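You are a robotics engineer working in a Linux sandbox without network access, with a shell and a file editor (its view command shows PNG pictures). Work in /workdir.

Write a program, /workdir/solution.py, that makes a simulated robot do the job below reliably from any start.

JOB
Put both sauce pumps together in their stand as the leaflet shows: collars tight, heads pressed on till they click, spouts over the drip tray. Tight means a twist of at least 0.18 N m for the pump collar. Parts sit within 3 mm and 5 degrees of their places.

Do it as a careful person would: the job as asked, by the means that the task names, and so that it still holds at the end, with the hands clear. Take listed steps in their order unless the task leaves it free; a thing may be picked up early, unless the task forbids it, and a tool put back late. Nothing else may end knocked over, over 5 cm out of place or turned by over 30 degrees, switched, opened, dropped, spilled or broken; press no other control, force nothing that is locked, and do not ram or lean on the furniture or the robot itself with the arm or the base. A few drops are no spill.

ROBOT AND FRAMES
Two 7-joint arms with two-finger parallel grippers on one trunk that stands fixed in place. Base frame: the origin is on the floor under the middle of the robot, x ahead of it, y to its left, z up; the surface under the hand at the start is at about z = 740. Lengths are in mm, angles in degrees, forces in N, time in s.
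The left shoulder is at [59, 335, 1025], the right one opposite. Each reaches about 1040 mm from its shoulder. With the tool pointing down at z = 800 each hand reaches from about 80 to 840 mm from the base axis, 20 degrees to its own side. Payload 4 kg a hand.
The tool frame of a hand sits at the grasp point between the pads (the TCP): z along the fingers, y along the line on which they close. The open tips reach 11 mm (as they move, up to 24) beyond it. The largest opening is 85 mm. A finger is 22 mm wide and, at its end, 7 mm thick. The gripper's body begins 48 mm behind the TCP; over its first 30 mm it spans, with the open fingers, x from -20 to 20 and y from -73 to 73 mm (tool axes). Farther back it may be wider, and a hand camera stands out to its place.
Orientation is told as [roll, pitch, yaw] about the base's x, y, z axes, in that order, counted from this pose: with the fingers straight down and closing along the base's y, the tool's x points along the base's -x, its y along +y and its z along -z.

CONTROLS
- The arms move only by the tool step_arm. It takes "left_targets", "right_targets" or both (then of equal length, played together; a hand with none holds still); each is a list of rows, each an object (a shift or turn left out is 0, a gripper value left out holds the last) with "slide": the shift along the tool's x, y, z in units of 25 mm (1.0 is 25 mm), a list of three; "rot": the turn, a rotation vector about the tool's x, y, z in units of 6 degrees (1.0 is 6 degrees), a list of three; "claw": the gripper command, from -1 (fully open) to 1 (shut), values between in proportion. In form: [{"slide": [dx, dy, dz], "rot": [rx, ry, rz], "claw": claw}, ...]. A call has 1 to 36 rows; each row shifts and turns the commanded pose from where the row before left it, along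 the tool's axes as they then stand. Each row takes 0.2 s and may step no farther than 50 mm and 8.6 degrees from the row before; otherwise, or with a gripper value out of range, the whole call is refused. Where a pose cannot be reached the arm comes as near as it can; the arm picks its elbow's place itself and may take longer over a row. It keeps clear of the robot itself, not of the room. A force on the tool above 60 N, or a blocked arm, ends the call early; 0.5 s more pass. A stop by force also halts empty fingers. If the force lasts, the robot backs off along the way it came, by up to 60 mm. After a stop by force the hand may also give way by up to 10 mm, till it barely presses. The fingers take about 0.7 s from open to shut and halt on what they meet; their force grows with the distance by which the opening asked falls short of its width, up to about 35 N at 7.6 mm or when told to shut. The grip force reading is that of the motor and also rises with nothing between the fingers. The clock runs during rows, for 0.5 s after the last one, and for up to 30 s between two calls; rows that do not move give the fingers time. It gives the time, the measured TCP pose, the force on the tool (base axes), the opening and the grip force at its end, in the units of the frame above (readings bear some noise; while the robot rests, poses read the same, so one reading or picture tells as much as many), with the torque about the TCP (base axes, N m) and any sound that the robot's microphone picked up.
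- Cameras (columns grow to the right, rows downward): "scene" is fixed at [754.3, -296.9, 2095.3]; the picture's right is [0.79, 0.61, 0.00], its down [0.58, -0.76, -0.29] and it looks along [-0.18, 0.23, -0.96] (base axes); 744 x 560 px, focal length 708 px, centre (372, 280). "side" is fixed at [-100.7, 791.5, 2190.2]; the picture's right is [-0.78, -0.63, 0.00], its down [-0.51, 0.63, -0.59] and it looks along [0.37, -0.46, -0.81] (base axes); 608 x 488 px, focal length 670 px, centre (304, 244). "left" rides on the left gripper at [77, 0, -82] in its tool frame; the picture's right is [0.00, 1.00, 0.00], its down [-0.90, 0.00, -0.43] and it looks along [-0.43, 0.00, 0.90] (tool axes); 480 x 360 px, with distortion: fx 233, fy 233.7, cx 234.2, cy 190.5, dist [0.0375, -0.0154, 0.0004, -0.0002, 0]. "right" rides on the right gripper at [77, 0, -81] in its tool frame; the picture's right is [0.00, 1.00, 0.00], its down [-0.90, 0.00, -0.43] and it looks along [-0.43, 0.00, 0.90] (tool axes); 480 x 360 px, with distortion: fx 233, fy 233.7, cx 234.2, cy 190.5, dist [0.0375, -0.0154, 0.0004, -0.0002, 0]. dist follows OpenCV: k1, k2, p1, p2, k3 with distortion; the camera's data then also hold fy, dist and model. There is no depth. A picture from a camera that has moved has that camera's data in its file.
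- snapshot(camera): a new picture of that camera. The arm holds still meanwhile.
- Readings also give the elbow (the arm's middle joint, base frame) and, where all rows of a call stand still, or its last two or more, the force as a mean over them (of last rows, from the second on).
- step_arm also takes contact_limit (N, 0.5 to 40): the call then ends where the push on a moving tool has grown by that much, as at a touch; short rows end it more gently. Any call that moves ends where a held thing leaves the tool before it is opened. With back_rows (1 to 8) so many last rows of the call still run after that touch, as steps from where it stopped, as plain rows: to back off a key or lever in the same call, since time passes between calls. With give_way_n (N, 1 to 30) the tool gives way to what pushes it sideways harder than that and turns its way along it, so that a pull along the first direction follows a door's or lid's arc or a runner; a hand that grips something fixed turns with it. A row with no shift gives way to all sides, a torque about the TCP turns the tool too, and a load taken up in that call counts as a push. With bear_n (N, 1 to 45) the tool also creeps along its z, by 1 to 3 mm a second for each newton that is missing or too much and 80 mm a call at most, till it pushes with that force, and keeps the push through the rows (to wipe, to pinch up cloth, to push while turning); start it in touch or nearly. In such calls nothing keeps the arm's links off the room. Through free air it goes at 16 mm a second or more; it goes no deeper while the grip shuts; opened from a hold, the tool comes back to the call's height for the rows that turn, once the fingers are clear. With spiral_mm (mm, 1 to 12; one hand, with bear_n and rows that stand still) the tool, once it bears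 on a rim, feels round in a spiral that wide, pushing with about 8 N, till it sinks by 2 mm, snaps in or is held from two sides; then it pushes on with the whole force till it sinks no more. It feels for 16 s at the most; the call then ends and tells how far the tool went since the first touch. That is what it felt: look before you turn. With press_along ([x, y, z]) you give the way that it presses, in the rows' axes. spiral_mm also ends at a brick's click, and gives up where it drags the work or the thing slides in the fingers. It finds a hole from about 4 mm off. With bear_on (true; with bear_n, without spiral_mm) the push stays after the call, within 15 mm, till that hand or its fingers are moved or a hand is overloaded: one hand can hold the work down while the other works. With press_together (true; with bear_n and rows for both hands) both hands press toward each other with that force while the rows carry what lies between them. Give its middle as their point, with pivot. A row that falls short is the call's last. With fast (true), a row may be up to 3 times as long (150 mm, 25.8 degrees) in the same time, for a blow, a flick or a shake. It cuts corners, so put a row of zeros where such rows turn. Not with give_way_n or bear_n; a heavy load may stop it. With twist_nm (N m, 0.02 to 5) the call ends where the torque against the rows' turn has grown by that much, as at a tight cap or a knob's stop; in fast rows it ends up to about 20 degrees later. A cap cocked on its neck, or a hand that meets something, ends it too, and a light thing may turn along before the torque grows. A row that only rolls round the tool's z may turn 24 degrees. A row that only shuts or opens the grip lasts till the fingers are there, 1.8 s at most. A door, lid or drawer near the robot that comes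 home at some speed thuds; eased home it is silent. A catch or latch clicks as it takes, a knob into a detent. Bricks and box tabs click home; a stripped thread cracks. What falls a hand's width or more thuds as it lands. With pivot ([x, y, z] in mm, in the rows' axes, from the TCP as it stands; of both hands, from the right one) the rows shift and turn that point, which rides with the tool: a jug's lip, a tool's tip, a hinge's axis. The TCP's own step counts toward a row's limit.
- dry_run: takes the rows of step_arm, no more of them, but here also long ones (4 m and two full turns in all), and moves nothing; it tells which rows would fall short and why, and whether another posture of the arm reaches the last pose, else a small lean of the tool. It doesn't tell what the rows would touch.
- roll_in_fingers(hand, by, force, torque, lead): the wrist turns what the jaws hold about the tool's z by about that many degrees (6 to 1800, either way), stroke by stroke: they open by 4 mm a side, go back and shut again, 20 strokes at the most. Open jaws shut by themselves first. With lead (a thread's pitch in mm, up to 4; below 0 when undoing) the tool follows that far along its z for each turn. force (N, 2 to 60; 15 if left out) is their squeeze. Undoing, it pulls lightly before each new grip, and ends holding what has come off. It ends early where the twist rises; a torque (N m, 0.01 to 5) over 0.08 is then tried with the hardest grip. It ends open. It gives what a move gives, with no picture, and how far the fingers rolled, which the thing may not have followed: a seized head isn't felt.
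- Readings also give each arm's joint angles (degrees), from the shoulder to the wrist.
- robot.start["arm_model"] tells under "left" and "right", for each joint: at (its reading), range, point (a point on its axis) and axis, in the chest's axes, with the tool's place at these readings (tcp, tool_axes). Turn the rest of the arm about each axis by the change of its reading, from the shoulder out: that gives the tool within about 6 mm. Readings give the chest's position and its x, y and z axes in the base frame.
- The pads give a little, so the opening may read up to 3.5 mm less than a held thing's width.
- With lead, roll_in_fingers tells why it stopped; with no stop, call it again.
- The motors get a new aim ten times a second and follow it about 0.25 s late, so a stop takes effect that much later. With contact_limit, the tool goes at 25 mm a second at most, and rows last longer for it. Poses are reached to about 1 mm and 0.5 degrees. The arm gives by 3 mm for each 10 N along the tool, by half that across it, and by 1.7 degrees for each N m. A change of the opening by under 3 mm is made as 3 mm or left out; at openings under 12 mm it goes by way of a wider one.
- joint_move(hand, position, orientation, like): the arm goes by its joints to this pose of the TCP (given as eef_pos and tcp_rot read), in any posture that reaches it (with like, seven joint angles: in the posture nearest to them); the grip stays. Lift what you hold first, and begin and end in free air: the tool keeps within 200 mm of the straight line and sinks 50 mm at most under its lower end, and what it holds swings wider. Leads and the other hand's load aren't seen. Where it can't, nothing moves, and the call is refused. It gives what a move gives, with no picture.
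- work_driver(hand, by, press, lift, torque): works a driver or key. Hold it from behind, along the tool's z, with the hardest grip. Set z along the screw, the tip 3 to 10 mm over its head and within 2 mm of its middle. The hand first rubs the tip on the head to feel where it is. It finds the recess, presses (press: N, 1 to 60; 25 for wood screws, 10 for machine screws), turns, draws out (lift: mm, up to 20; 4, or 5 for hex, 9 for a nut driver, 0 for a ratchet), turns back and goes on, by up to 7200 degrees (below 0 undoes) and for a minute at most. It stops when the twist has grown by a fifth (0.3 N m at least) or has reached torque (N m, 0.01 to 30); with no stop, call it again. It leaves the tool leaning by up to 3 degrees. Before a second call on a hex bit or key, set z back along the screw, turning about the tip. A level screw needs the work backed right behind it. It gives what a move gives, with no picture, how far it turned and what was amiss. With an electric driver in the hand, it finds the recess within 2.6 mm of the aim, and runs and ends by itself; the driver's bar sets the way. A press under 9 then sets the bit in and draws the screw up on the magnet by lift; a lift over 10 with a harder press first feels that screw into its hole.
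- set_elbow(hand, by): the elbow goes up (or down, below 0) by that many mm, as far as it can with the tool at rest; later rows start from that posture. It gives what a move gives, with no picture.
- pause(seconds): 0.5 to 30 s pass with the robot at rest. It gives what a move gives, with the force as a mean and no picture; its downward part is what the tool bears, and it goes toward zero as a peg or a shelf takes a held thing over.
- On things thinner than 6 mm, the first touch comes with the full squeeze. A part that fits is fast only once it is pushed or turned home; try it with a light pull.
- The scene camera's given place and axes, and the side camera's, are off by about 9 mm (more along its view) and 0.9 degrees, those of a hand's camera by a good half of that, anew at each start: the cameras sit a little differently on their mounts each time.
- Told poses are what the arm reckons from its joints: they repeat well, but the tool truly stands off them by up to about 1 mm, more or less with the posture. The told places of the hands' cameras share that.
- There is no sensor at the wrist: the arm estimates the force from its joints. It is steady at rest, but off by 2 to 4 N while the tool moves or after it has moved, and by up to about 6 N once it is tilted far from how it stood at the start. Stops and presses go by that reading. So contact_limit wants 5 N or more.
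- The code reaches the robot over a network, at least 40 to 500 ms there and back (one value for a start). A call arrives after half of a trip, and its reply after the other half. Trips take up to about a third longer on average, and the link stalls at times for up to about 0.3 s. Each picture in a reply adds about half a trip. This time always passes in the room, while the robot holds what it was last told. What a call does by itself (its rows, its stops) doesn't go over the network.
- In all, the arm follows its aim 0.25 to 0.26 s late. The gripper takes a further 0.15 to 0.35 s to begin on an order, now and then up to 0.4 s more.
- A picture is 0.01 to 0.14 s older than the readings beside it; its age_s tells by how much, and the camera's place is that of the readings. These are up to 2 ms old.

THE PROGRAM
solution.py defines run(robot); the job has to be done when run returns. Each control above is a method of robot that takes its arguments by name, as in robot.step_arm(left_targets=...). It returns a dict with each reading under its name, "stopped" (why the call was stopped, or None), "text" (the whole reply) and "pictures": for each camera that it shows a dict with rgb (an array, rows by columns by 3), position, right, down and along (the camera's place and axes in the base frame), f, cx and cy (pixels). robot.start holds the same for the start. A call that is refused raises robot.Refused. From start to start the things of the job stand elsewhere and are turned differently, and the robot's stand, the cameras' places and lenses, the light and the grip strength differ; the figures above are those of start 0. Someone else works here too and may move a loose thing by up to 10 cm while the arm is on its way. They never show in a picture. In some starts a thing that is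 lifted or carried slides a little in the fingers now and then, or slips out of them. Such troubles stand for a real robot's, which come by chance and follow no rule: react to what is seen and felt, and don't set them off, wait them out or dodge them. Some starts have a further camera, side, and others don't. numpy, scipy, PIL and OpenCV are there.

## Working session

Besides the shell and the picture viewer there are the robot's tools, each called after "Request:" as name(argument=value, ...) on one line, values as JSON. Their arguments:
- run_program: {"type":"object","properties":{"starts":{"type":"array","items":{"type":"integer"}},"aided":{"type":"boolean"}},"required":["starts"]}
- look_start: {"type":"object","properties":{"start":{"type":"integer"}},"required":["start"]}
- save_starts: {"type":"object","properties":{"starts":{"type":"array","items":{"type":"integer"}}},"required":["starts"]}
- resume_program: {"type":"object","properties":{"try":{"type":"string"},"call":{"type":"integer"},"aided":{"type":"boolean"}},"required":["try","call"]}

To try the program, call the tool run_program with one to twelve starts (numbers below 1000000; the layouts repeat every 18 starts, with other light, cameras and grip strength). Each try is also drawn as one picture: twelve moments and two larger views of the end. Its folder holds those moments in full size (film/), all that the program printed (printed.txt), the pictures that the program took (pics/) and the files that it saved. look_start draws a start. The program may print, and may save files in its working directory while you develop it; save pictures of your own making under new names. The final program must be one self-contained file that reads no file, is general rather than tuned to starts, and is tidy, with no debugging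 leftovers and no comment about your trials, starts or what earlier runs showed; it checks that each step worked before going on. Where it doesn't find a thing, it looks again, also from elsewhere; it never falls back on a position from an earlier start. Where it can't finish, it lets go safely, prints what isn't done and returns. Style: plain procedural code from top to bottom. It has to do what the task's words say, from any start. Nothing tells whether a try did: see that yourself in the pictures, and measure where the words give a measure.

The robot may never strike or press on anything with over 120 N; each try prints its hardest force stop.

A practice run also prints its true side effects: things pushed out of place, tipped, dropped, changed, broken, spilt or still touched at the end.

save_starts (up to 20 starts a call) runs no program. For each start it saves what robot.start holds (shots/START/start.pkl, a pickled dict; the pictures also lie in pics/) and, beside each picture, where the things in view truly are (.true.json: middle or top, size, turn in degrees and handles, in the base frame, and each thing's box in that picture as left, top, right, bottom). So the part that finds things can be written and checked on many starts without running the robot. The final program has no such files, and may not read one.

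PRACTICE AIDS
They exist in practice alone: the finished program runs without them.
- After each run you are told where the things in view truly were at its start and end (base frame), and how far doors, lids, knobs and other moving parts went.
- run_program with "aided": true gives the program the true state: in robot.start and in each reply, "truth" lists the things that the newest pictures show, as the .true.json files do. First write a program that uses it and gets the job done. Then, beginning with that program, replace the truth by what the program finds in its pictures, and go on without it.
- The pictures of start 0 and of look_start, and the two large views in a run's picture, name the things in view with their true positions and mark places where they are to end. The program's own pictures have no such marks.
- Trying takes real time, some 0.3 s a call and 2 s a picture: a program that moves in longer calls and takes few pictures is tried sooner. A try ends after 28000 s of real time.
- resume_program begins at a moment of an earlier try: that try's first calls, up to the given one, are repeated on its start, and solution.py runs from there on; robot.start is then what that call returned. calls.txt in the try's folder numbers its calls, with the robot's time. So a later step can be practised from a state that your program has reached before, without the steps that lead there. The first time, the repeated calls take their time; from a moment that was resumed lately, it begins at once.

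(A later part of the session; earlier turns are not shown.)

```bash
cd /workdir && sed -n 1,330p src/g_job.py
```

```text
# ---------------------------------------------------------------- looking

STEPS = ('jar', 'lid', 'barrel', 'ball', 'plunger', 'collar', 'head')      # for each pump; the tray comes last
NEEDED = ['left mat', 'right mat', 'strawberry jar', 'chocolate jar', 'tray'] + \
         [kind for kind in ('lid', 'head', 'collar', 'barrel', 'plunger', 'ball') for _ in range(2)]
pumps = [dict(sauce='strawberry'), dict(sauce='chocolate')]     # each gains the parts that are in their places
dropped = []    # the parts that have fallen from the fingers


def look(hand):
    if held.get('hand') == hand:
        held['part']['T'] = tool(hand) @ held['sits']
    view = make_view(robot.snapshot(camera=hand)['pictures'][hand], hand, tool(hand), reading[hand + '_width'])
    if hand not in wood:
        balance_white(view)
    return view


def look_from(hand, T):
    travel(hand, raised(T, carried(hand)[1], travel_level()))
    return look(hand)


def forget(thing):
    things[:] = [t for t in things if t is not thing]


def find_stand(hand):
    for x, z in ((540, 1100), (440, 1100), (620, 1080)):
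        view = look_from(hand, camera_over(x, 10 * SIDE[hand], z, 180, 20))
        tries = guesses('stand', (0, 0), paint_volume([view], 'pale', 10), 8)
        support, T = max([spot(body('stand', on_table(t['T'])), view) for t in tries] + [(0, None)], key=lambda s: s[0])
        if support > 0.5:
            ray = T[:3, 3] - camera(view)[:3, 3]
            return dict(body('stand', on_table(shift(*ray * (TABLE - T[2, 3]) / ray[2]) @ T)), placed=True)
    raise GiveUp('the stand was not found')


def calibrate_cameras():
    """Finds the stand and, on it, how the hand cameras sit on their mounts."""
    take_turn('left')
    stand = find_stand('left')
    things.append(stand)
    views = []
    for hand in HANDS:
        take_turn(hand)
        s = SIDE[hand]
        views.append(look_from(hand, camera_over(540, 10 * s, 1100, 180, 20)))
        for roll, z in ((-110 * s, 930), (0, 900), (110 * s, 930)):
            views.append(look_from(hand, pose_with_roll(hand, np.r_[stand['T'][:2, 3], z], -Z, roll) @ shift(-20)))
    for view in views:
        view['support'], T = spot(stand, view)
        view['own'] = inv(camera(view)) @ stand['T'] @ inv(T) @ camera(view)
    views = [v for v in views if v['support'] > 0.45]
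    if any(sum(v['hand'] == hand for v in views) < 2 for hand in HANDS):
        raise GiveUp('the stand was not seen well enough to set the cameras')
    calibrate(views, stand)
    stand['T'] = on_table(stand['T'])
    aim.update({hand: bias[hand] @ aim[hand] for hand in HANDS})
    return stand


def survey(hand, again):
    """Pictures of this hand's side of the table; each time again from somewhat other places."""
    take_turn(hand)
    set_fingers(hand, 85)
    s = SIDE[hand]
    dx, dy = [(0, 0), (-45, -50), (35, -30)][again % 3]
    return [look_from(hand, camera_over(x + dx, (y + dy) * s, z, yaw, lean)) for x, y, z, yaw, lean in (
        (520, 30, 1080, 180, 20), (600, 170, 1040, 180, 25), (600, 320, 1040, 180, 25), (580, 300, 1040, -90 * s, 22),
        (420, 300, 1040, -90 * s, 22), (340, 250, 1040, 180, 10), (430, 160, 1040, 180, 18))]


def map_room(views):
    """Notes the wall at the table's right edge and what else stands on the table."""
    near, right, left = table_edges(views)
    top = np.zeros_like(paint_volume(views[:1], 'any', 1)[0], np.uint8)
    top[near + 3:, right + 3:left - 2] = 1
    clutter = clutter_map(views)
    room['near'], room['wall'] = CORNER[0] + CELL * near, CORNER[1] + CELL * right - 6
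    room['open'] = cv2.dilate(top, disc(15)) * (1 - clutter * top)
    inward = CELL * cv2.distanceTransform(clutter * top, cv2.DIST_L2, 3)[::2, ::2]
    room['clutter'] = np.array([CORNER + [2 * CELL * i, 2 * CELL * j, z] for i, j in np.argwhere((inward > 0) & (inward < 90))
                                for z in 30 + 4 * inward[i, j] - np.array([0, 15, 30])]).reshape(-1, 3)


def refit(thing, views, reach=5, but=None):
    """Fits a thing near where it is thought to be. False if the views show that place without it, None if they hide it."""
    views = showing(views, thing)
    near = [t for t in neighbours(thing, 260) if t is not but]
    seen = sum(len(visible_edges(v, thing, near)[0]) for v in views)
    if seen < 12 or seen < 0.3 * sum(len(visible_edges(v, thing)[0]) for v in views) and not thing.get('placed'):
        return None
    shifts = lattice(np.linspace(-reach, reach, 11), np.linspace(-reach, reach, 11), [0])
    scores = edge_scores(thing, views, shifts, near) - 0.05 * norm(shifts, axis=1) / reach
    found = body(thing['kind'], shift(*shifts[scores.argmax()]) @ thing['T'])
    if thing.get('placed'):
        support = fit(found, views, BLURS, FLUSH, near, thing['T'])
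    else:
        support = fit_loose(found, views, (2, 2, 1.5, 2, 2, 2), near)
    thing['score'] = support + 0.3 * colour_match(found, views)
    if thing['score'] < (0.33 if thing.get('placed') else 0.42):
        return False
    thing['T'] = found['T']
    return True


def missing():
    kinds = list(NEEDED)
    for thing in things[1:]:
        kinds.remove(thing['kind'])
    return kinds


def find(kind, views, volumes):
    """The best find of a kind by its colour; volumes keeps what has been worked out from these views."""
    paint = KINDS[kind][0]
    if paint not in volumes:
        volumes[paint] = (paint_volume(views, paint) - paint_volume(backdrop, paint)).clip(0) * room['open']
    return search(kind, volumes[paint], views, 0.9 if dropped else 0.6)


def first_survey():
    """Maps the table and finds the parts, from further places too while some are missing."""
    views = []
    for again, least in enumerate((0.57, 0.5, 0.45)):
        if missing():
            views += survey('right', again) + survey('left', again)
            map_room(views)
            volumes = {}
            for kind in missing():
                found = find(kind, views, volumes)
                if found['score'] > least:
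                    things.append(found)
            map_room(views)
    if missing():
        raise GiveUp('not found: ' + ', '.join(missing()))
    parts = np.vstack([apply(t['T'], SHAPE[t['kind']]['corners']) for t in things if t['kind'] not in FLAT])
    for view in views[:14]:
        view = leave_out(view, parts)
        backdrop.append(dict(view, lines=view['lines'] * cv2.resize(view['paints']['any'], view['rgb'].shape[1::-1])[..., None]))


def examine(kind, place, views, tries, least):
    """Looks at a place from close by and from three sides, and adds the part of this kind that is there."""
    hand = 'left' if place[1] > 0 else 'right'
    take_turn(hand)
    set_fingers(hand, 85)
    over = np.r_[np.clip(place[:2], (330, -380), (660, 380)), travel_level() + 25]
    poses = [pose_with_roll(hand, over, -Z, roll) @ shift(-20) for roll in (-100, 0, 100)]
    views += [look_from(hand, T) for T in poses if gap_to_room(hand_model(72), T) > 15]
    found = comb(kind, place, views, tries)
    if found['score'] > least and evidence(found) > 15:
        things.append(found)


def look_for(kind, hand, rounds=3):
    """Looks over the table, this hand's side first, and closely at doubtful places, till no part of this kind is missing."""
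    for again, least in enumerate((0.5, 0.46, 0.42)[:rounds]):
        views = []
        for side in (hand, OTHER[hand]):
            if kind in missing():
                views += survey(side, again)
                for thing in loose(things):
                    if refit(thing, views) is False:
                        forget(thing)
                found = find(kind, views, {})
                if found['score'] > (0.8 if dropped else 0.62):
                    things.append(found)
                elif found['score'] > least:
                    examine(kind, middle(found), views, [found], least)
        for place in suspects(views, 3 * (rounds > 1)):
            if kind in missing():
                examine(kind, place, views, [], least)


# ---------------------------------------------------------------- handling

def let_go(hand, width, back=STANDOFF):
    if held.get('hand') == hand:
        held.clear()
    set_fingers(hand, min(width + OPENING, 85))
    move(hand, aim[hand] @ shift(z=-back))


def holding():
    return reading[held['hand'] + '_width'] > 3.5


def grasp(part, grip):
    """Goes onto a part along the fingers and shuts them; tells whether it is in the hand."""
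    hand, target = grip['hand'], part['T'] @ grip['T']
    move(hand, target @ shift(z=-30), target, contact_limit=7)
    if norm(tool(hand)[:3, 3] - target[:3, 3]) < 3 and abs(set_fingers(hand, 0) - grip['width']) < 3.5:
        held.update(grip, part=part, sits=inv(tool(hand)) @ part['T'])
        held['sits'][1, 3] -= apply(held['sits'], grip['point'])[1]
        return True
    misses.append(target)
    let_go(hand, grip['width'])
    return False


def pick(part, way):
    """Takes a part after two last looks; whatever has moved meanwhile is forgotten. Tells whether it is in the hand."""
    grip = way['grip']
    hand, part['T'] = grip['hand'], way['pose']
    take_turn(hand)
    set_fingers(hand, min(grip['width'] + OPENING, 85))
    travel(hand, way['empty'])
    views = []
    for nearer in (False, True):
        if nearer:
            move(hand, part['T'] @ grip['T'] @ shift(z=-STANDOFF + 15))
        views.append(look(hand))
        gone = [t for t in [part] + loose(neighbours(part, 130)) if refit(t if t is part else dict(t), views[-1:], but=t) is False]
        for thing in gone:
            forget(thing)
        if gone:
            return False
    refit(part, views, reach=1)
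    if not grasp(part, grip):
        forget(part)
        return False
    move(hand, shift(z=30) @ aim[hand], step=15)
    return True


def fit_in_hand(view):
    """Measures how the part sits in the fingers; the farther it seems to have slid, the clearer that has to show."""
    part, T = held['part'], view['tool']
    touch = T @ shift(*apply(held['sits'], held['point']))
    shifts = lattice(np.arange(-8, 8.1), [0], np.arange(-8, 13))
    slid = []
    for tilt in (0, -4, 4, -8, 8, -14, 14, -22, 22, -32, 32) if part['kind'] != 'ball' else (0,):
        swung = body(part['kind'], touch @ turn(Y, tilt) @ inv(touch) @ T @ held['sits'])
        doubts = 0.01 * norm(shifts, axis=1) + 0.003 * abs(tilt)
        scores = edge_scores(swung, [view], shifts @ T[:3, :3].T, most=120) - doubts
        i = scores.argmax()
        slid.append((scores[i], shift(*T[:3, :3] @ shifts[i]) @ swung['T'], 0.02 + 0.6 * doubts[i] + 0.15 * (part['kind'] == 'tray')))
    tries = [(T @ held['sits'], (0.6, 0.3, 0.3, 0.5, 1, 2), 0)]
    tries += [(pose, (1, 0.3, 1, 0.5, 2, 2), doubt) for _, pose, doubt in sorted(slid, key=lambda s: -s[0])[:4]]
    usual = len(visible_edges(view, part)[0])
    best = dict(score=0.25)
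    for pose, slack, doubt in tries:
        found = body(part['kind'], pose)
        support = fit(found, [view], (2, 2, 1.5, 1.5, 1, 1, 1), slack, about=touch)
        found['score'] = 0.25 + (support - 0.25) * min(found['edges'] / max(usual, 1), 1) - doubt
        best = max(best, found, key=lambda t: t['score'])
    part['score'] = best['score']
    if 'T' in best:
        part['T'], held['sits'] = best['T'], inv(T) @ best['T']


def way_from_here(pose, seated=False):
    """The cheapest way to bring the part to a pose with the grip that the hand now has on it."""
    grip = dict(held, T=inv(held['sits']))
    return cheapest(holds(held['part'], pose, {0: grip}, seated).get(0, []))


def put_down(way=None):
    """Lays the part in the hand down and lets go: the given way, else on a free place, else where it came from."""
    hand, part = held['hand'], held['part']
    if holding() and not way:
        ways = [way_from_here(pose) for pose in itertools.islice(free_places(part), 60)]
        way = min(ways + [dict(part['taken'], price=1000)], key=lambda way: way['price'])
    if holding():
        travel(hand, way['loaded'])
    if holding():
        fit_in_hand(look(hand))
        T = way['pose'] @ inv(held['sits'])
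        move(hand, shift(z=40) @ T)
        for _ in range(3):
            if holding() and tool(hand)[2, 3] > T[2, 3] + 6:
                move(hand, shift(z=-6) @ T, step=20, contact_limit=6)
    if holding():
        part['T'] = way['pose']
    else:
        dropped.append(part['kind'])
        forget(part)
    let_go(hand, held['width'])


def hand_over(way):
    """Passes the part to the other hand, if that gets hold of it."""
    giver, width, part, grip = held['hand'], held['width'], held['part'], way['grip']
    travel(giver, way['tool'])
    if holding():
        fit_in_hand(look(giver))
        part['T'] = part['T'] @ way['symmetry']
        set_fingers(grip['hand'], min(grip['width'] + OPENING, 85))
        travel(grip['hand'], part['T'] @ grip['T'] @ shift(z=-MEETING_STANDOFF))
    if holding() and grasp(part, grip):
        let_go(giver, width, MEETING_STANDOFF)
    take_turn(held['hand'])


# ---------------------------------------------------------------- fitting parts together

# For each kind: what it goes into, the mouth of that, how far under the mouth its foot ends up,
# how far over that place it is let go, and by how much it may stop short of that and still be in.
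SEATS = {
    'strawberry jar': ('stand', (-POCKET_X, POCKET_Y, 45), 36.7, 0, 12),
    'chocolate jar': ('stand', (POCKET_X, POCKET_Y, 45), 36.7, 0, 12),
    'lid': ('jar', (0, 0, 78), 6, 0, 2.7),
    'barrel': ('lid', (0, 0, 24), 85, 9, 12),
    'ball': ('barrel', (0, 0, 93), 83, 90, 3),
    'plunger': ('barrel', (0, 0, 93), 62, 0, 15),
    'collar': ('lid', (0, 0, 24), 11.4, 6, 8),
    'head': ('plunger', (0, 0, 102), 11, 4.5, 3.2),
    'tray': ('stand', (0, TRAY_Y, 12.2), 3.9, 0, 2.2),
}


def seat(kind, pump):
    """The pose of a part in its place."""
    into, mouth, depth = SEATS[kind][:3]
    facing = pump['jar' if kind == 'lid' else 'stand']['T'][:3, 0]
    return frame(unit(facing * [1, 1, 0]), Z, apply(pump[into]['T'], np.array(mouth, float)) - depth * Z)


def touch_up(thing, view):
    """Corrects the place of a seated part by a new view, if that shows it clearly and close to where it was."""
    found = dict(thing)
    if refit(found, [view], 2, but=thing) and found['score'] > 0.45:
        change = motion(inv(thing['T']) @ found['T'])
        thing['T'] = thing['T'] @ nudge(change * (0.7 if norm(change[:3]) < 2.5 else 0.3))


def press(hand, **options):
```

```bash
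cd /workdir && sed -n 331,600p src/g_job.py; cat dev.py; cat build.sh
```

```text
    call('step_arm', **{hand + '_targets': [{}] * 8}, press_along=(-tool(hand)[2, :3]).tolist(), **options)
    aim[hand] = tool(hand)


def clicked(since):
    return any('snap' in text or 'click' in text for text in replies[since:])


def insert(way, pump):
    """Sets the part in the hand into its place; tells whether it got there."""
    hand, kind = held['hand'], held['part']['kind']
    into, _, depth, early, leeway = SEATS[kind]
    over, since = 67 if kind == 'collar' else max(depth + 7, early + 5), len(replies)

    def tool_at(height):
        place = seat(kind, pump)
        if kind == 'collar' and height > 22:
            place[:2, 3] = pump['plunger']['T'][:2, 3]
        return shift(z=height) @ place @ way['symmetry'] @ inv(held['sits'])

    def arrived():
        return holding() and tool(hand)[2, 3] - tool_at(early)[2, 3] < leeway

    travel(hand, way['loaded'])
    if not holding():
        return False
    view = look(hand)
    fit_in_hand(view)
    for name in [into] + ['plunger'] * (kind == 'collar'):
        touch_up(pump[name], view)
    if angle(tool_at(0)[:3, 2], way['tool'][:3, 2]) > 8:
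        way = way_from_here(shift(z=early) @ seat(kind, pump), True)
        return way['price'] < np.inf and insert(way, pump)
    entry = raised(tool_at(over), carried(hand)[1], travel_level())
    if kind == 'tray':
        entry = shift(*-45 * seat(kind, pump)[:3, 1]) @ tool_at(over + 6)
    move(hand, entry)
    for attempt in range(4):
        if holding():
            move(hand, tool_at(over))
        if not holding():
            return False
        fit_in_hand(look(hand))
        heights = [over - 2] + [24, 20] * (kind == 'collar') + [early if kind in ('ball', 'barrel') else early - min(leeway, 7)]
        move(hand, *map(tool_at, heights), step=10, contact_limit=6)
        if attempt and holding() and not arrived():
            press(hand, bear_n=10, spiral_mm=3 + attempt)
        for force in (18, 24, 30):
            if kind == 'head' and arrived() and not clicked(since):
                press(hand, bear_n=force)
        if arrived() and (kind != 'head' or clicked(since)):
            return True
    if holding():
        move(hand, tool_at(over), entry)
    return False


def come_over(point, opening, across=Z):
    """Brings the better hand to just over a point, fingers straight down and closing across a direction.

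    Returns the hand and its pose at the point.
    """
    choices = [(strain(hand, T) + norm(T - aim[hand]) / 100 + 2 * norm(T[:3, :3] - aim[hand][:3, :3]), hand, T) for hand in HANDS
               for T in (pose_with_roll(hand, point, -Z, roll) for roll in range(-60, 61, 15)) if abs(T[:3, 1] @ across) < 0.5]
    _, hand, T = min(choices, key=lambda c: c[0])
    take_turn(hand)
    set_fingers(hand, opening)
    travel(hand, shift(z=35) @ T)
    return hand, T


def holds_twist(hand):
    """Turns on in small steps with the hardest grip; tells whether the twist grew to 0.3 N m."""
    twists = [reading[hand + '_torque'][2]]
    while len(twists) < 10 and twists[-1] < min(twists) + 0.3:
        call('step_arm', **{hand + '_targets': [{'rot': [0, 0, 0.25]}] * 2 + [{}]})
        twists.append(reading[hand + '_torque'][2])
    return twists[-1] >= min(twists) + 0.3


def tighten(pump):
    """Screws the collar down; returns the hand that did so and whether the collar came tight."""
    hand, T = come_over(seat('collar', pump)[:3, 3] + (14 + fingertip(42)) * Z, 42 + OPENING)
    tight = False
    for lower in (0, 4, 4, 4):
        if not tight:
            set_fingers(hand, 42 + OPENING)
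            move(hand, shift(z=-lower) @ T, contact_limit=7)
            call('roll_in_fingers', hand=hand, by=900, force=15, torque=0.3, lead=3)
            tight = 'rose' in reading['text'] and set_fingers(hand, 0) > 38 and holds_twist(hand)
            aim[hand] = tool(hand)
    let_go(hand, 42)
    return hand, tight


def unscrew(pump):
    """Backs off a collar that has jammed short of its place."""
    hand, T = come_over(seat('collar', pump)[:3, 3] + (18 + fingertip(42)) * Z, 42 + OPENING)
    move(hand, T, contact_limit=7)
    call('roll_in_fingers', hand=hand, by=-720, force=40, lead=-3)
    aim[hand] = tool(hand)
    let_go(hand, 42)


def level(pump):
    """Presses a head square with the flat of the shut fingertips; returns the hand that did so."""
    hand, T = come_over(seat('head', pump)[:3, 3] + (26.3 + fingertip(0)) * Z, 0)
    move(hand, shift(z=10) @ T, T, step=10, contact_limit=6)
    press(hand, bear_n=14)
    let_go(hand, 40, 30)
    return hand


def ball_inside(hand, ball, pump):
    """Looks down the barrel for the ball's colour; where that is too dark to tell, whether the ball lies elsewhere."""
    T = pose_with_roll(hand, aim[hand][:3, 3], -Z, wrist_roll(hand, aim[hand]))
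    view = look_from(hand, shift(*pump['barrel']['T'][:2, 3] - (T @ mount[hand])[:2, 3]) @ T)
    ball.update(T=seat('ball', pump), placed=True)
    if paint_share([view], 'blue', surroundings(ball)[0], np.zeros((1, 3))).mean() > 0.08:
        return True
    forget(ball)
    look_for('ball', hand, rounds=1)
    if 'ball' not in missing():
        return False
    things.append(ball)
    return True


def in_place(hand, part, pump):
    """Looks whether a part sits in its place, from other sides too if it seems not to; if not, it is loose where it was seen."""
    kind, views = part['kind'], [look(hand)]
    home = seat(kind, pump)
    for roll in (None, -70, 70):
        if roll:
            views.append(look_from(hand, pose_with_roll(hand, home[:3, 3], -Z, roll) @ shift(-20)))
        part.update(T=home, placed=True, score=0)
        seen = refit(part, views, 3)
        tries = [body(kind, shift(z=z) @ home) for z in (0, 5)]
        for thing in tries:
            thing['score'] = fit(thing, views, BLURS, (3, 3, 3, 4, 4, 4), neighbours(part, 200)) + 0.3 * colour_match(thing, views)
        free = max(tries, key=lambda t: t['score'])
        if free['score'] < part['score'] + 0.1:
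            free = part
        off = motion(inv(home) @ free['T'])
        if seen and norm(off[:3]) < 3 and norm(off[3:6 if KINDS[kind][1] else 5]) < 4:
            return True
    part.update(T=free['T'], score=free['score'], placed=False)
    return False


def finish(hand, part, pump):
    """Fastens a part that has been set in, where it needs that, and checks it; tells whether it is done."""
    kind, fast = part['kind'], False
    if kind == 'ball':
        return ball_inside(hand, part, pump)
    if kind == 'collar':
        hand, fast = tighten(pump)
    if kind == 'head':
        hand, fast = level(pump), True
    if in_place(hand, part, pump):
        if kind == 'collar' and not fast:
            raise GiveUp('a collar did not come tight')
    elif kind == 'collar' and part['score'] > 0.55 and 3 < (part['T'] - seat(kind, pump))[2, 3] < 10:
        unscrew(pump)
    elif fast:
        part.update(T=seat(kind, pump), placed=True)
    elif part['score'] < 0.42:
        forget(part)
    return part['placed']


def install(kind, pump):
    """Brings a part of this kind to its place in a pump, trying again till it is there."""
    hand = 'left'
    for _ in range(12):
        for lost in sorted(set(missing())):
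            look_for(lost, hand)
        parts = [t for t in loose(things) if t['kind'] == kind]
        plan = make_plan(parts, shift(z=SEATS[kind][3]) @ seat(kind, pump)) if parts else None
        if plan is None:
            raise GiveUp('the %s was not found, or no way to bring it to its place' % kind)
        hand, part = plan['start']['grip']['hand'], plan['part']
        part['taken'] = plan['start']
        if not pick(part, plan['start']):
            continue
        if plan.get('handover'):
            hand_over(plan['end'])
            put_down()
        elif plan.get('detour'):
            put_down(plan['end'])
        elif holding() and insert(plan['end'], pump):
            part['T'] = tool(hand) @ held['sits']
            let_go(hand, held['width'])
            if finish(hand, part, pump):
                pump[kind.split()[-1]] = part
                return
        else:
            put_down()
    raise GiveUp('the %s would not go into its place' % kind)


def aim_spout(pump):
    """Measures where a spout points, and turns the head till that is over the tray."""
    home, head = seat('head', pump), pump['head']
    point = home[:3, 3] + (19 + fingertip(33.5)) * Z
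    for _ in range(3):
        hand, T = come_over(point, 33.5 + OPENING, head['T'][:3, 1])
        views, near = [look(hand)], neighbours(head, 200)
        tries = [body('head', home @ turn(Z, yaw)) for yaw in range(-60, 61, 2)]
        scores = [edge_scores(t, views, lattice((-1, 0, 1), (-1, 0, 1), [0]), near, 200).max() for t in tries]
        found = tries[np.argmax(scores - 0.001 * abs(np.arange(-60, 61, 2)))]
        fit(found, views, BLURS, FLUSH, near)
        head['T'], yaw = found['T'], motion(inv(home) @ found['T'])[5]
        if abs(yaw) < 3:
            return
        if abs(T[:3, 1] @ head['T'][:3, 1]) < 0.7:
            if not move(hand, T, contact_limit=7) and set_fingers(hand, 0) > 30:
                move(hand, T @ turn(Z, yaw), twist_nm=0.5)
            let_go(hand, 33.5, 35)
    raise GiveUp('a spout does not point over the tray')


def prepare():
    for hand in HANDS:
        keep_elbow_up(hand)
    stand = calibrate_cameras()
    first_survey()
    for pump in pumps:
        pump['stand'] = stand


def assemble():
    for pump in pumps:
        install(pump['sauce'] + ' jar', pump)
    farther_first = sorted(pumps, key=lambda pump: -pump['jar']['T'][0, 3])
    for kind in STEPS[1:]:
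        for pump in farther_first:
            install(kind, pump)
    install('tray', pumps[0])
    for pump in pumps:
        aim_spout(pump)


def withdraw():
    """Lays down what is still in a hand and brings both hands clear."""
    if held:
        put_down()
    for hand in sorted(HANDS, key=lambda hand: abs(aim[hand][1, 3])):
        park(hand)


def run(the_robot):
    global robot
    robot = the_robot
    reading.update(robot.start)
    aim.update({hand: tool(hand) for hand in HANDS})
    try:
        prepare()
        assemble()
        print('Both pumps are put together.')
    except (GiveUp, robot.Refused) as reason:
        left = ['%s of the %s pump' % (kind, pump['sauce']) for kind in STEPS for pump in pumps if kind not in pump]
        print('Stopped: %s. Not in place: %s.' % (reason, ', '.join(left + ['drip tray'] * ('tray' not in pumps[0])) or 'a spout'))
    try:
        withdraw()
    except (GiveUp, robot.Refused) as reason:
        print('The hands are not clear: %s.' % reason)


# ======== development wrapper
import pickle, time as _time, os as _os, json as _json, traceback as _tb
np.set_printoptions(suppress=True, linewidth=200, precision=1)
_run = run
LOG = []
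INHAND = []
_TR = open('trace.txt', 'w')
_S = dict(depth=0, pics=0, truth=[], base=0, resumed=False)
_KIND = {'pump stand':'stand','jar lid':'lid','pump barrel':'barrel','valve ball':'ball','pump plunger':'plunger','pump collar':'collar','pump head':'head','drip tray':'tray','strawberry jar':'strawberry jar','chocolate jar':'chocolate jar'}
_MID = {'stand':(0,0,22.5),'lid':(0,0,12),'barrel':(0,0,46.5),'ball':(0,0,0),'plunger':(0,0,51),'collar':(0,0,13.3),'head':(0,-36,13.3),'tray':(0,0,9.5),'strawberry jar':(0,0,39),'chocolate jar':(0,0,39)}
def _n(): return len(LOG) - 1 + _S['base']
def tr(*a, out=False):
    s = '%4d p%-3d %6.1f ' % (_n(), _S['pics'], reading.get('time', 0)) + '  ' * _S['depth'] + ' '.join(str(x) for x in a)
    _TR.write(s + '\n'); _TR.flush()
    if out: print(s)
def _d(t):
    if t is None or 'T' not in t: return str(t)
    k = t['kind']; c = apply(t['T'], np.array(_MID.get(k, (0, 0, 0)), float))
    yaw = np.degrees(np.arctan2(t['T'][1, 0], t['T'][0, 0]))
    s = '%s %s yaw %.0f tilt %.1f sc %.2f' % (k, c, yaw, angle(t['T'][:3, 2], Z), t.get('score', 0))
    c2 = [q for q in _S['truth'] if _KIND.get(q['name']) == k]
    if c2:
        q = min(c2, key=lambda q: norm(np.array(q['centre']) - c))
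        s += ' | err %s tyaw %s ttilt %s' % (c - q['centre'], q.get('yaw'), q.get('tilt'))
    return s
def _forced(rb, kw):
    h = held['hand']; rows = kw.get(h + '_targets')
    if not rows or len(rows) < 6: return rb.step_arm(**kw)
    k = int(_S['rng'].integers(max(1, (len(rows) - 2) // 3), len(rows) - 2)); _S['drop'] = False
    r = rb.step_arm(**{h + '_targets': rows[:k] + [dict(rows[k], claw=-1.0)] + rows[k + 1:k + 3]})
    r = dict(r, **rb.step_arm(**{h + '_targets': [{'claw': 1.0}, {}]})); r['stopped'] = 'FORCED: the held thing left the tool'
    return r
_pk = pick
def pick(part, way):
    r = _pk(part, way)
    if r and _os.path.exists('/workdir/force.json') and _S.get('fresh'):
        _S['fresh'] = False
        _S['drop'] = _S['rng'].random() < _json.load(open('/workdir/force.json')).get(part['kind'].split()[-1], 0)
    return r
def _wrap(rb):
    class W:
        start = rb.start
        Refused = rb.Refused
        def __getattr__(self, name):
            def f(**kw):
                r = _forced(rb, kw) if name == 'step_arm' and _S.get('drop') and held else getattr(rb, name)(**kw)
                LOG.append((name, kw, {k: ({c: {a: b for a, b in p.items() if a != 'rgb'} for c, p in v.items()} if k == 'pictures' else v) for k, v in r.items()}))
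                if name == 'snapshot':
                    _S['pics'] += 1
                    _S['truth'] = r.get('truth', [])
                txt = r.get('text', '')
                heard = [l for l in txt.split('\n') if 'heard' in l]
                if r.get('stopped') or heard or name in ('roll_in_fingers', 'set_elbow') or 'bear_n' in kw:
                    h = kw.get('hand') or ('left' if 'left_targets' in kw else 'right')
                    tr('!', name, h, {k: v for k, v in kw.items() if 'targets' not in k and k not in ('hand', 'press_along')}, str(r.get('stopped'))[:90], heard, r.get(h + '_eef_pos'), 'F', r.get(h + '_contact_force'), 'w', r.get(h + '_width'))
                return r
            return f
    return W()
def _trace(name, before=None, after=None):
    g = globals(); f = g[name]
    def w(*a, **k):
        if before: tr('>', name, before(*a, **k))
        _S['depth'] += 1; c = _time.process_time()
        try: r = f(*a, **k)
        finally: _S['depth'] -= 1
        if after: tr('<', name, after(r, *a, **k), '' if _time.process_time() - c < 2 else 'cpu %.0f' % (_time.process_time() - c))
        return r
    g[name] = w
def _plan(p):
    if not p: return 'NONE'
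    g = p['start']['grip']
    return '%s price %.1f tilt %.0f w %.0f %s at %s' % (g['hand'], p['price'], angle(g['T'][:3, 2], -Z), g['width'], 'CLEARING DETOUR ' + p['part']['kind'] if p.get('clearing') else 'DETOUR' if p.get('detour') else 'HANDOVER' if p.get('handover') else '', middle(p['part']))
_trace('refit', None, lambda r, t, *a, **k: '%s %s' % (r, _d(t)))
_trace('search', None, lambda r, *a: _d(r))
_trace('comb', None, lambda r, k, p, *a: '%s edges %s at %s' % (_d(r), r['edges'], p))
_trace('make_plan', None, lambda r, *a: _plan(r))
_f0 = fit_in_hand
def fit_in_hand(*a, **k):
    h0 = held['sits'].copy(); r = _f0(*a, **k); c = SHAPE[held['part']['kind']]['middle']
    INHAND.append((_S['pics'], held['part']['kind'], h0, held['point'], held['sits'].copy()))
    tr('in hand', 'moved(tool)', apply(held['sits'], c) - apply(h0, c), motion(held['sits'] @ inv(h0))[3:], 'w', reading[held['hand'] + '_width'], _d(held['part']))
    return r
for _name in ('pick', 'insert', 'tighten', 'put_down', 'ball_inside', 'in_place'):
    _trace(_name, lambda *a, **k: '', lambda r, *a, **k: str(r) + ' w %s %s' % (reading['left_width'], reading['right_width']))
_trace('aim_spout', None, lambda r, p: _d(p['head']))
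_trace('unscrew', lambda *a: '')
_trace('look_for', lambda *a, **k: 'missing %s' % missing(), lambda r, *a, **k: 'missing %s' % missing())
_trace('hand_over', lambda *a: '', lambda r, *a: str(held.get('hand')))
_trace('calibrate_cameras', None, lambda r: _d(r) + ' ' + str([mount[h][:3, 3] for h in HANDS] + [bias[h][:3, 3] for h in HANDS]))
_STATE = ('things', 'room', 'mount', 'bias', 'wood', 'aim', 'held', 'pumps', 'backdrop', 'dropped')
_install = install
def install(kind, pump):
    if _S['resumed'] and kind.split()[-1] in pump: return
    pickle.dump({k: globals()[k] for k in _STATE if k != 'backdrop'}, open('state%d.pkl' % _n(), 'wb'))
    if not _os.path.exists('backdrop.pkl'): pickle.dump([{k: v[k] for k in ('hand', 'K', 'own', 'tool', 'paints', 'lines', 'rgb', 'fingers')} for v in backdrop], open('backdrop.pkl', 'wb'))
    tr('== install', kind)
    n, t = _n(), reading['time']; _S['fresh'] = True
    _install(kind, pump)
    _S['sum'] = _S.get('sum', '') + ' %s:%d' % (kind[:3], reading['time'] - t)
def run(rb):
    global prepare
    t0 = _time.time(); _S['rng'] = np.random.default_rng(int(abs(sum(rb.start['left_eef_pos']) + sum(rb.start['right_eef_pos'])) * 10) + int(np.asarray(rb.start['pictures']['scene']['rgb']).sum() % 9973) if 'scene' in rb.start.get('pictures', {}) else 1)
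    LOG.append(('start', {}, {k: v for k, v in rb.start.items() if k != 'pictures'}))
    if rb.start['time'] > 1 and _os.path.exists('/workdir/resume.json'):
        d, n, _ = min(_json.load(open('/workdir/resume.json')), key=lambda e: abs(e[2] - rb.start['time']))
        st = pickle.load(open('%s/state%d.pkl' % (d, n), 'rb'))
        st['backdrop'] = pickle.load(open(d + '/backdrop.pkl', 'rb'))
        _S['base'], _S['resumed'] = n, True
        def prepare():
            globals().update(st)
            for p, s in zip(pumps, ('strawberry', 'chocolate')): p['sauce'] = s
    try:
        _run(_wrap(rb))
    except Exception:
        tr(_tb.format_exc()); raise
    finally:
        pickle.dump(LOG, open('log.pkl', 'wb')); pickle.dump(INHAND, open('inhand.pkl', 'wb'))
        print(_S.get('sum', ''), '| real', round(_time.time() - t0), 'cpu', round(_time.process_time()), 'calls', len(LOG))
cd /workdir && cat src/*.py dev.py > solution.py && python -m py_compile solution.py && python -m pyflakes solution.py 2>/dev/null | head
```

```bash
cd /workdir && cat f9.py; echo ------; cat f10.py; echo ------; cat f11.py; echo -----; cat f7.py; echo -----; cat fall.py; ls runs; cat tg.sh; cat res.py
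```

```text
from fall import *
def tracelines(d): return [l for l in open(glob.glob('runs/'+d)[0]+'/trace.txt',errors='ignore')]
def pno(d,call):
    return [int(l.split()[1][1:]) for l in tracelines(d) if l.split() and l.split()[0]==str(call)][-1]
def state_before(d,call):
    return max(n for n in (int(re.findall(r'state(\d+)',f)[0]) for f in glob.glob('runs/'+d+'/state*.pkl')) if n<=call)
import re
def at(d,call,npics,kind):
    p=pno(d,call); full=restore(d,state_before(d,call)); V=picrange(full,p-npics+1,p)
    tr=[q for v in V for q in v['truth'] if KIND.get(q['name'])==kind]
    for t in loose(things):
        if t['kind']==kind and not any(norm(apply(t['T'],np.array(MID[kind],float))-q['centre'])<5 for q in tr): forget(t)
    P.dropped.append(kind)
    return V
if __name__=='__main__':
    ims=[]
    for d,call,n,kind in [('025_start209',601,7,'head'),('025_start209',668,7,'head'),('025_start210',211,7,'barrel'),('025_start210',232,7,'barrel'),('025_start211',619,14,'head'),('025_start209',774,7,'head')]:
        V=at(d,call,n,kind); t=find(kind,V,{}); S=showing(V,t); print(desc(t),t['edges'],len(S))
        ims.append(zoom(S[0],middle(t),(400,300),2,things=[t]))
    V=at('025_start209',732,17,'head'); t=body('head',shift(437,-94,763))
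    ims+=[zoom(v,(437,-94,763),(400,300),2.5) for v in showing(V,t)[:2]]
    sheet(ims,4)
------
from f9 import *
ims=[]
V=at('025_start209',732,17,'head'); t=body('head',shift(437,-94,763))
ims+=[zoom(v,(437,-94,763),(400,300),2.5) for v in showing(V,t)[:2]]
d='025_start209'; p=pno(d,296); V=picrange(restore(d,213),p-1,p)
ims+=[zoom(v,(520,-126,752),(400,300),1.5) for v in V]
sheet(ims,4)
------
from f9 import *
data=[]
for d,call,n in [('025_start209',251,3),('025_start209',294,1),('025_start209',296,1),('025_start209',468,3),('025_start210',539,3),('025_start211',425,3),('025_start211',203,1),('025_start211',219,7),('024_start201',58,14),('025_start213',58,14),('025_start216',58,14)]:
    try: p=pno(d,call)
    except IndexError: p=23
    full=restore(d,state_before(d,max(call,62))); V=picrange(full,p-n+1,p)
    data.append((d,call,V,dict(mount),[dict(t) for t in things],dict(wood),list(backdrop)))
for r in (5.8,2.6,3.0,3.4,3.8):
    SHAPE['plunger']=shape([rod(6.4, 0, 13), rod(r, 13, 62.8, edges='s'), rod(13.5, 62.8, 66.5), rod(5.6, 66.5, 91), rod(4, 91, 102)])
    out=[]
    for d,call,V,m,th,w,bd in data:
        mount.update(m); wood.update(w); things[:]=[t for t in th if t['kind']!='plunger']; backdrop[:]=bd
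        tr={tuple(np.round(np.array(q['centre'])/8)):q for v in V for q in v['truth'] if q['name']=='pump plunger'}
        best=[]
        for q in tr.values():
            c=np.array(q['centre'])
            tries=[body('plunger',shift(*c)@turn(Z,y)@turn(X,q['tilt'])@shift(z=-51)) for y in (range(0,360,4) if q['tilt']>5 else [0])]
            S=showing(V,tries[0])
            if not S: continue
            t=max(tries,key=lambda t:edge_scores(t,S,np.zeros((1,3)))[0])
            s=fit(t,S,BLURS,(1,1,.5,1,1,1),things)
            if t['edges']>60: best.append('%.2f'%(s+.3*colour_match(t,S)))
        out.append('/'.join(best))
    print(r,*out)
-----
from fall import *
def setup(d,n,a,b,kind):
    d=restore(d,n); V=picrange(d,a,b); B=picrange(d,10,23)
    for b,old in zip(B,backdrop): old.update(lines=b['lines']*cv2.resize(old['paints']['any'],(480,360))[...,None],rgb=b['rgb'],fingers=b['fingers'],tensor=b['tensor'])
    for t in loose(things):
        if t['kind']==kind and (refit(t,V) is False): forget(t)
    return V
if __name__=='__main__':
  ims=[]
  for d,n,a,b,pt,kind in [('024_start202',295,93,106,(355,47,789),'plunger'),('022_start122',393,110,123,(671,19,759),'head'),('024_start206',113,41,54,(526,56,764),'lid'),('024_start204',76,31,37,(499,-137,777),'chocolate jar')]:
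    V=setup(d,n,a,b,kind); print(d,missing())
    c=time.time(); S=suspects(V,3); print([s[:2] for s in S],pt,time.time()-c)
    for s in S:
        c=time.time(); t=comb(kind,s,V,44); print('   ',desc(t),t.get('edges'),'%.0f s'%(time.time()-c))
        if 'T' in t: ims.append(zoom(showing(V,t)[0],middle(t),(400,300),2.5,things=[t]))
  sheet(ims,3)
-----
# offline: restore the state of a run at an install, and its later pictures
from off import *
def restore(d,n):
    d=glob.glob('/workdir/runs/'+d)[0]
    st=pickle.load(open(f'{d}/state{n}.pkl','rb'))
    for k in ('things','pumps','dropped'): getattr(P,k)[:]=st[k]
    for k in ('room','mount','bias','wood','aim','held'): getattr(P,k).clear(); getattr(P,k).update(st[k])
    P.backdrop[:]=pickle.load(open(d+'/backdrop.pkl','rb'))
    P.misses.clear()
    return d
def picrange(d,a,b): return load_run(d,lambda i:a-1<=i<=b-1)[0]
def desc(t): 
    if 'T' not in t: return 'none'
    return '%s %s yaw %.0f tilt %.1f sc %.2f'%(t['kind'],apply(t['T'],np.array(MID.get(t['kind'],(0,0,0)),float)),np.degrees(np.arctan2(t['T'][1,0],t['T'][0,0])),angle(t['T'][:3,2],Z),t.get('score',0))
def pdesc(p):
    if not p: return 'NONE'
    g=p['start']['grip']
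    return '%s price %.1f tilt %.0f w %.0f %s'%(g['hand'],p['price'],angle(g['T'][:3,2],-Z),g['width'],[k for k in ('detour','handover','clearing') if p.get(k)]+[p['part']['kind']])
def sheet(ims,cols=4,f='v/a.png'):
    ims=list(ims)+[0*ims[0]]*(-len(ims)%cols)
    cv2.imwrite(f,np.vstack([np.hstack(ims[i:i+cols]) for i in range(0,len(ims),cols)]))
002_start7
003_start7
004_start7
005_start8
006_start8
007_start8
008_start8
009_start8
010_start8
011_start18
011_start19
012_start36
012_start37
012_start38
012_start39
012_start40
012_start41
012_start42
012_start43
012_start44
013_start45
013_start46
013_start47
013_start48
013_start49
013_start50
013_start51
013_start52
013_start53
014_start3
014_start8
015_start100
015_start101
015_start102
015_start103
015_start104
015_start105
015_start106
015_start107
015_start109
016_start100
016_start101
016_start102
016_start103
016_start105
016_start106
016_start107
016_start109
016_start110
017_start108
017_start111
017_start112
017_start113
017_start114
017_start115
017_start116
017_start117
017_start119
018_start111
019_start111
020_start116
021_start114
022_start118
022_start120
022_start121
022_start122
022_start123
022_start124
022_start125
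022_start127
022_start128
023_start114
024_start200
024_start201
024_start202
024_start203
024_start204
024_start205
024_start206
024_start207
024_start208
025_start209
025_start210
025_start211
025_start212
025_start213
025_start214
025_start215
025_start216
025_start217
# compact list of non-routine events
./tf.sh $1 ${2:-60} ${3:-9999} 400 | grep -v "< insert False\|< look_for missing \[\]\|'score': 0, 'edges'\|< pick False" | sed 's/ p[0-9]* [0-9.]* / /; s/! step_arm \([a-z]*\) {} FORCED: the held thing left the tool/FORCED \1/; s/ F \[.*//; s/< //; s/ cpu.*//; s/ w [0-9.]* [0-9.]* *$//; s/\([0-9]\)\.[0-9]\([] ,]\)/\1\2/g; s/{.bear_n.: 10.*/spiral/' | cut -c1-125
# res.py kind index run...: writes resume.json for the index-th install of kind in these runs
import sys,json,glob,re
kind,idx=sys.argv[1],int(sys.argv[2]); out=[]
for r in sys.argv[3:]:
    d=glob.glob('/workdir/runs/'+r)[0]
    l=[x.split() for x in open(d+'/trace.txt',errors='ignore') if '== install' in x and kind in x][idx]
    out.append([d,int(l[0]),float(l[2])]); print(d,l[0],l[2])
json.dump(out,open('/workdir/resume.json','w'))
```

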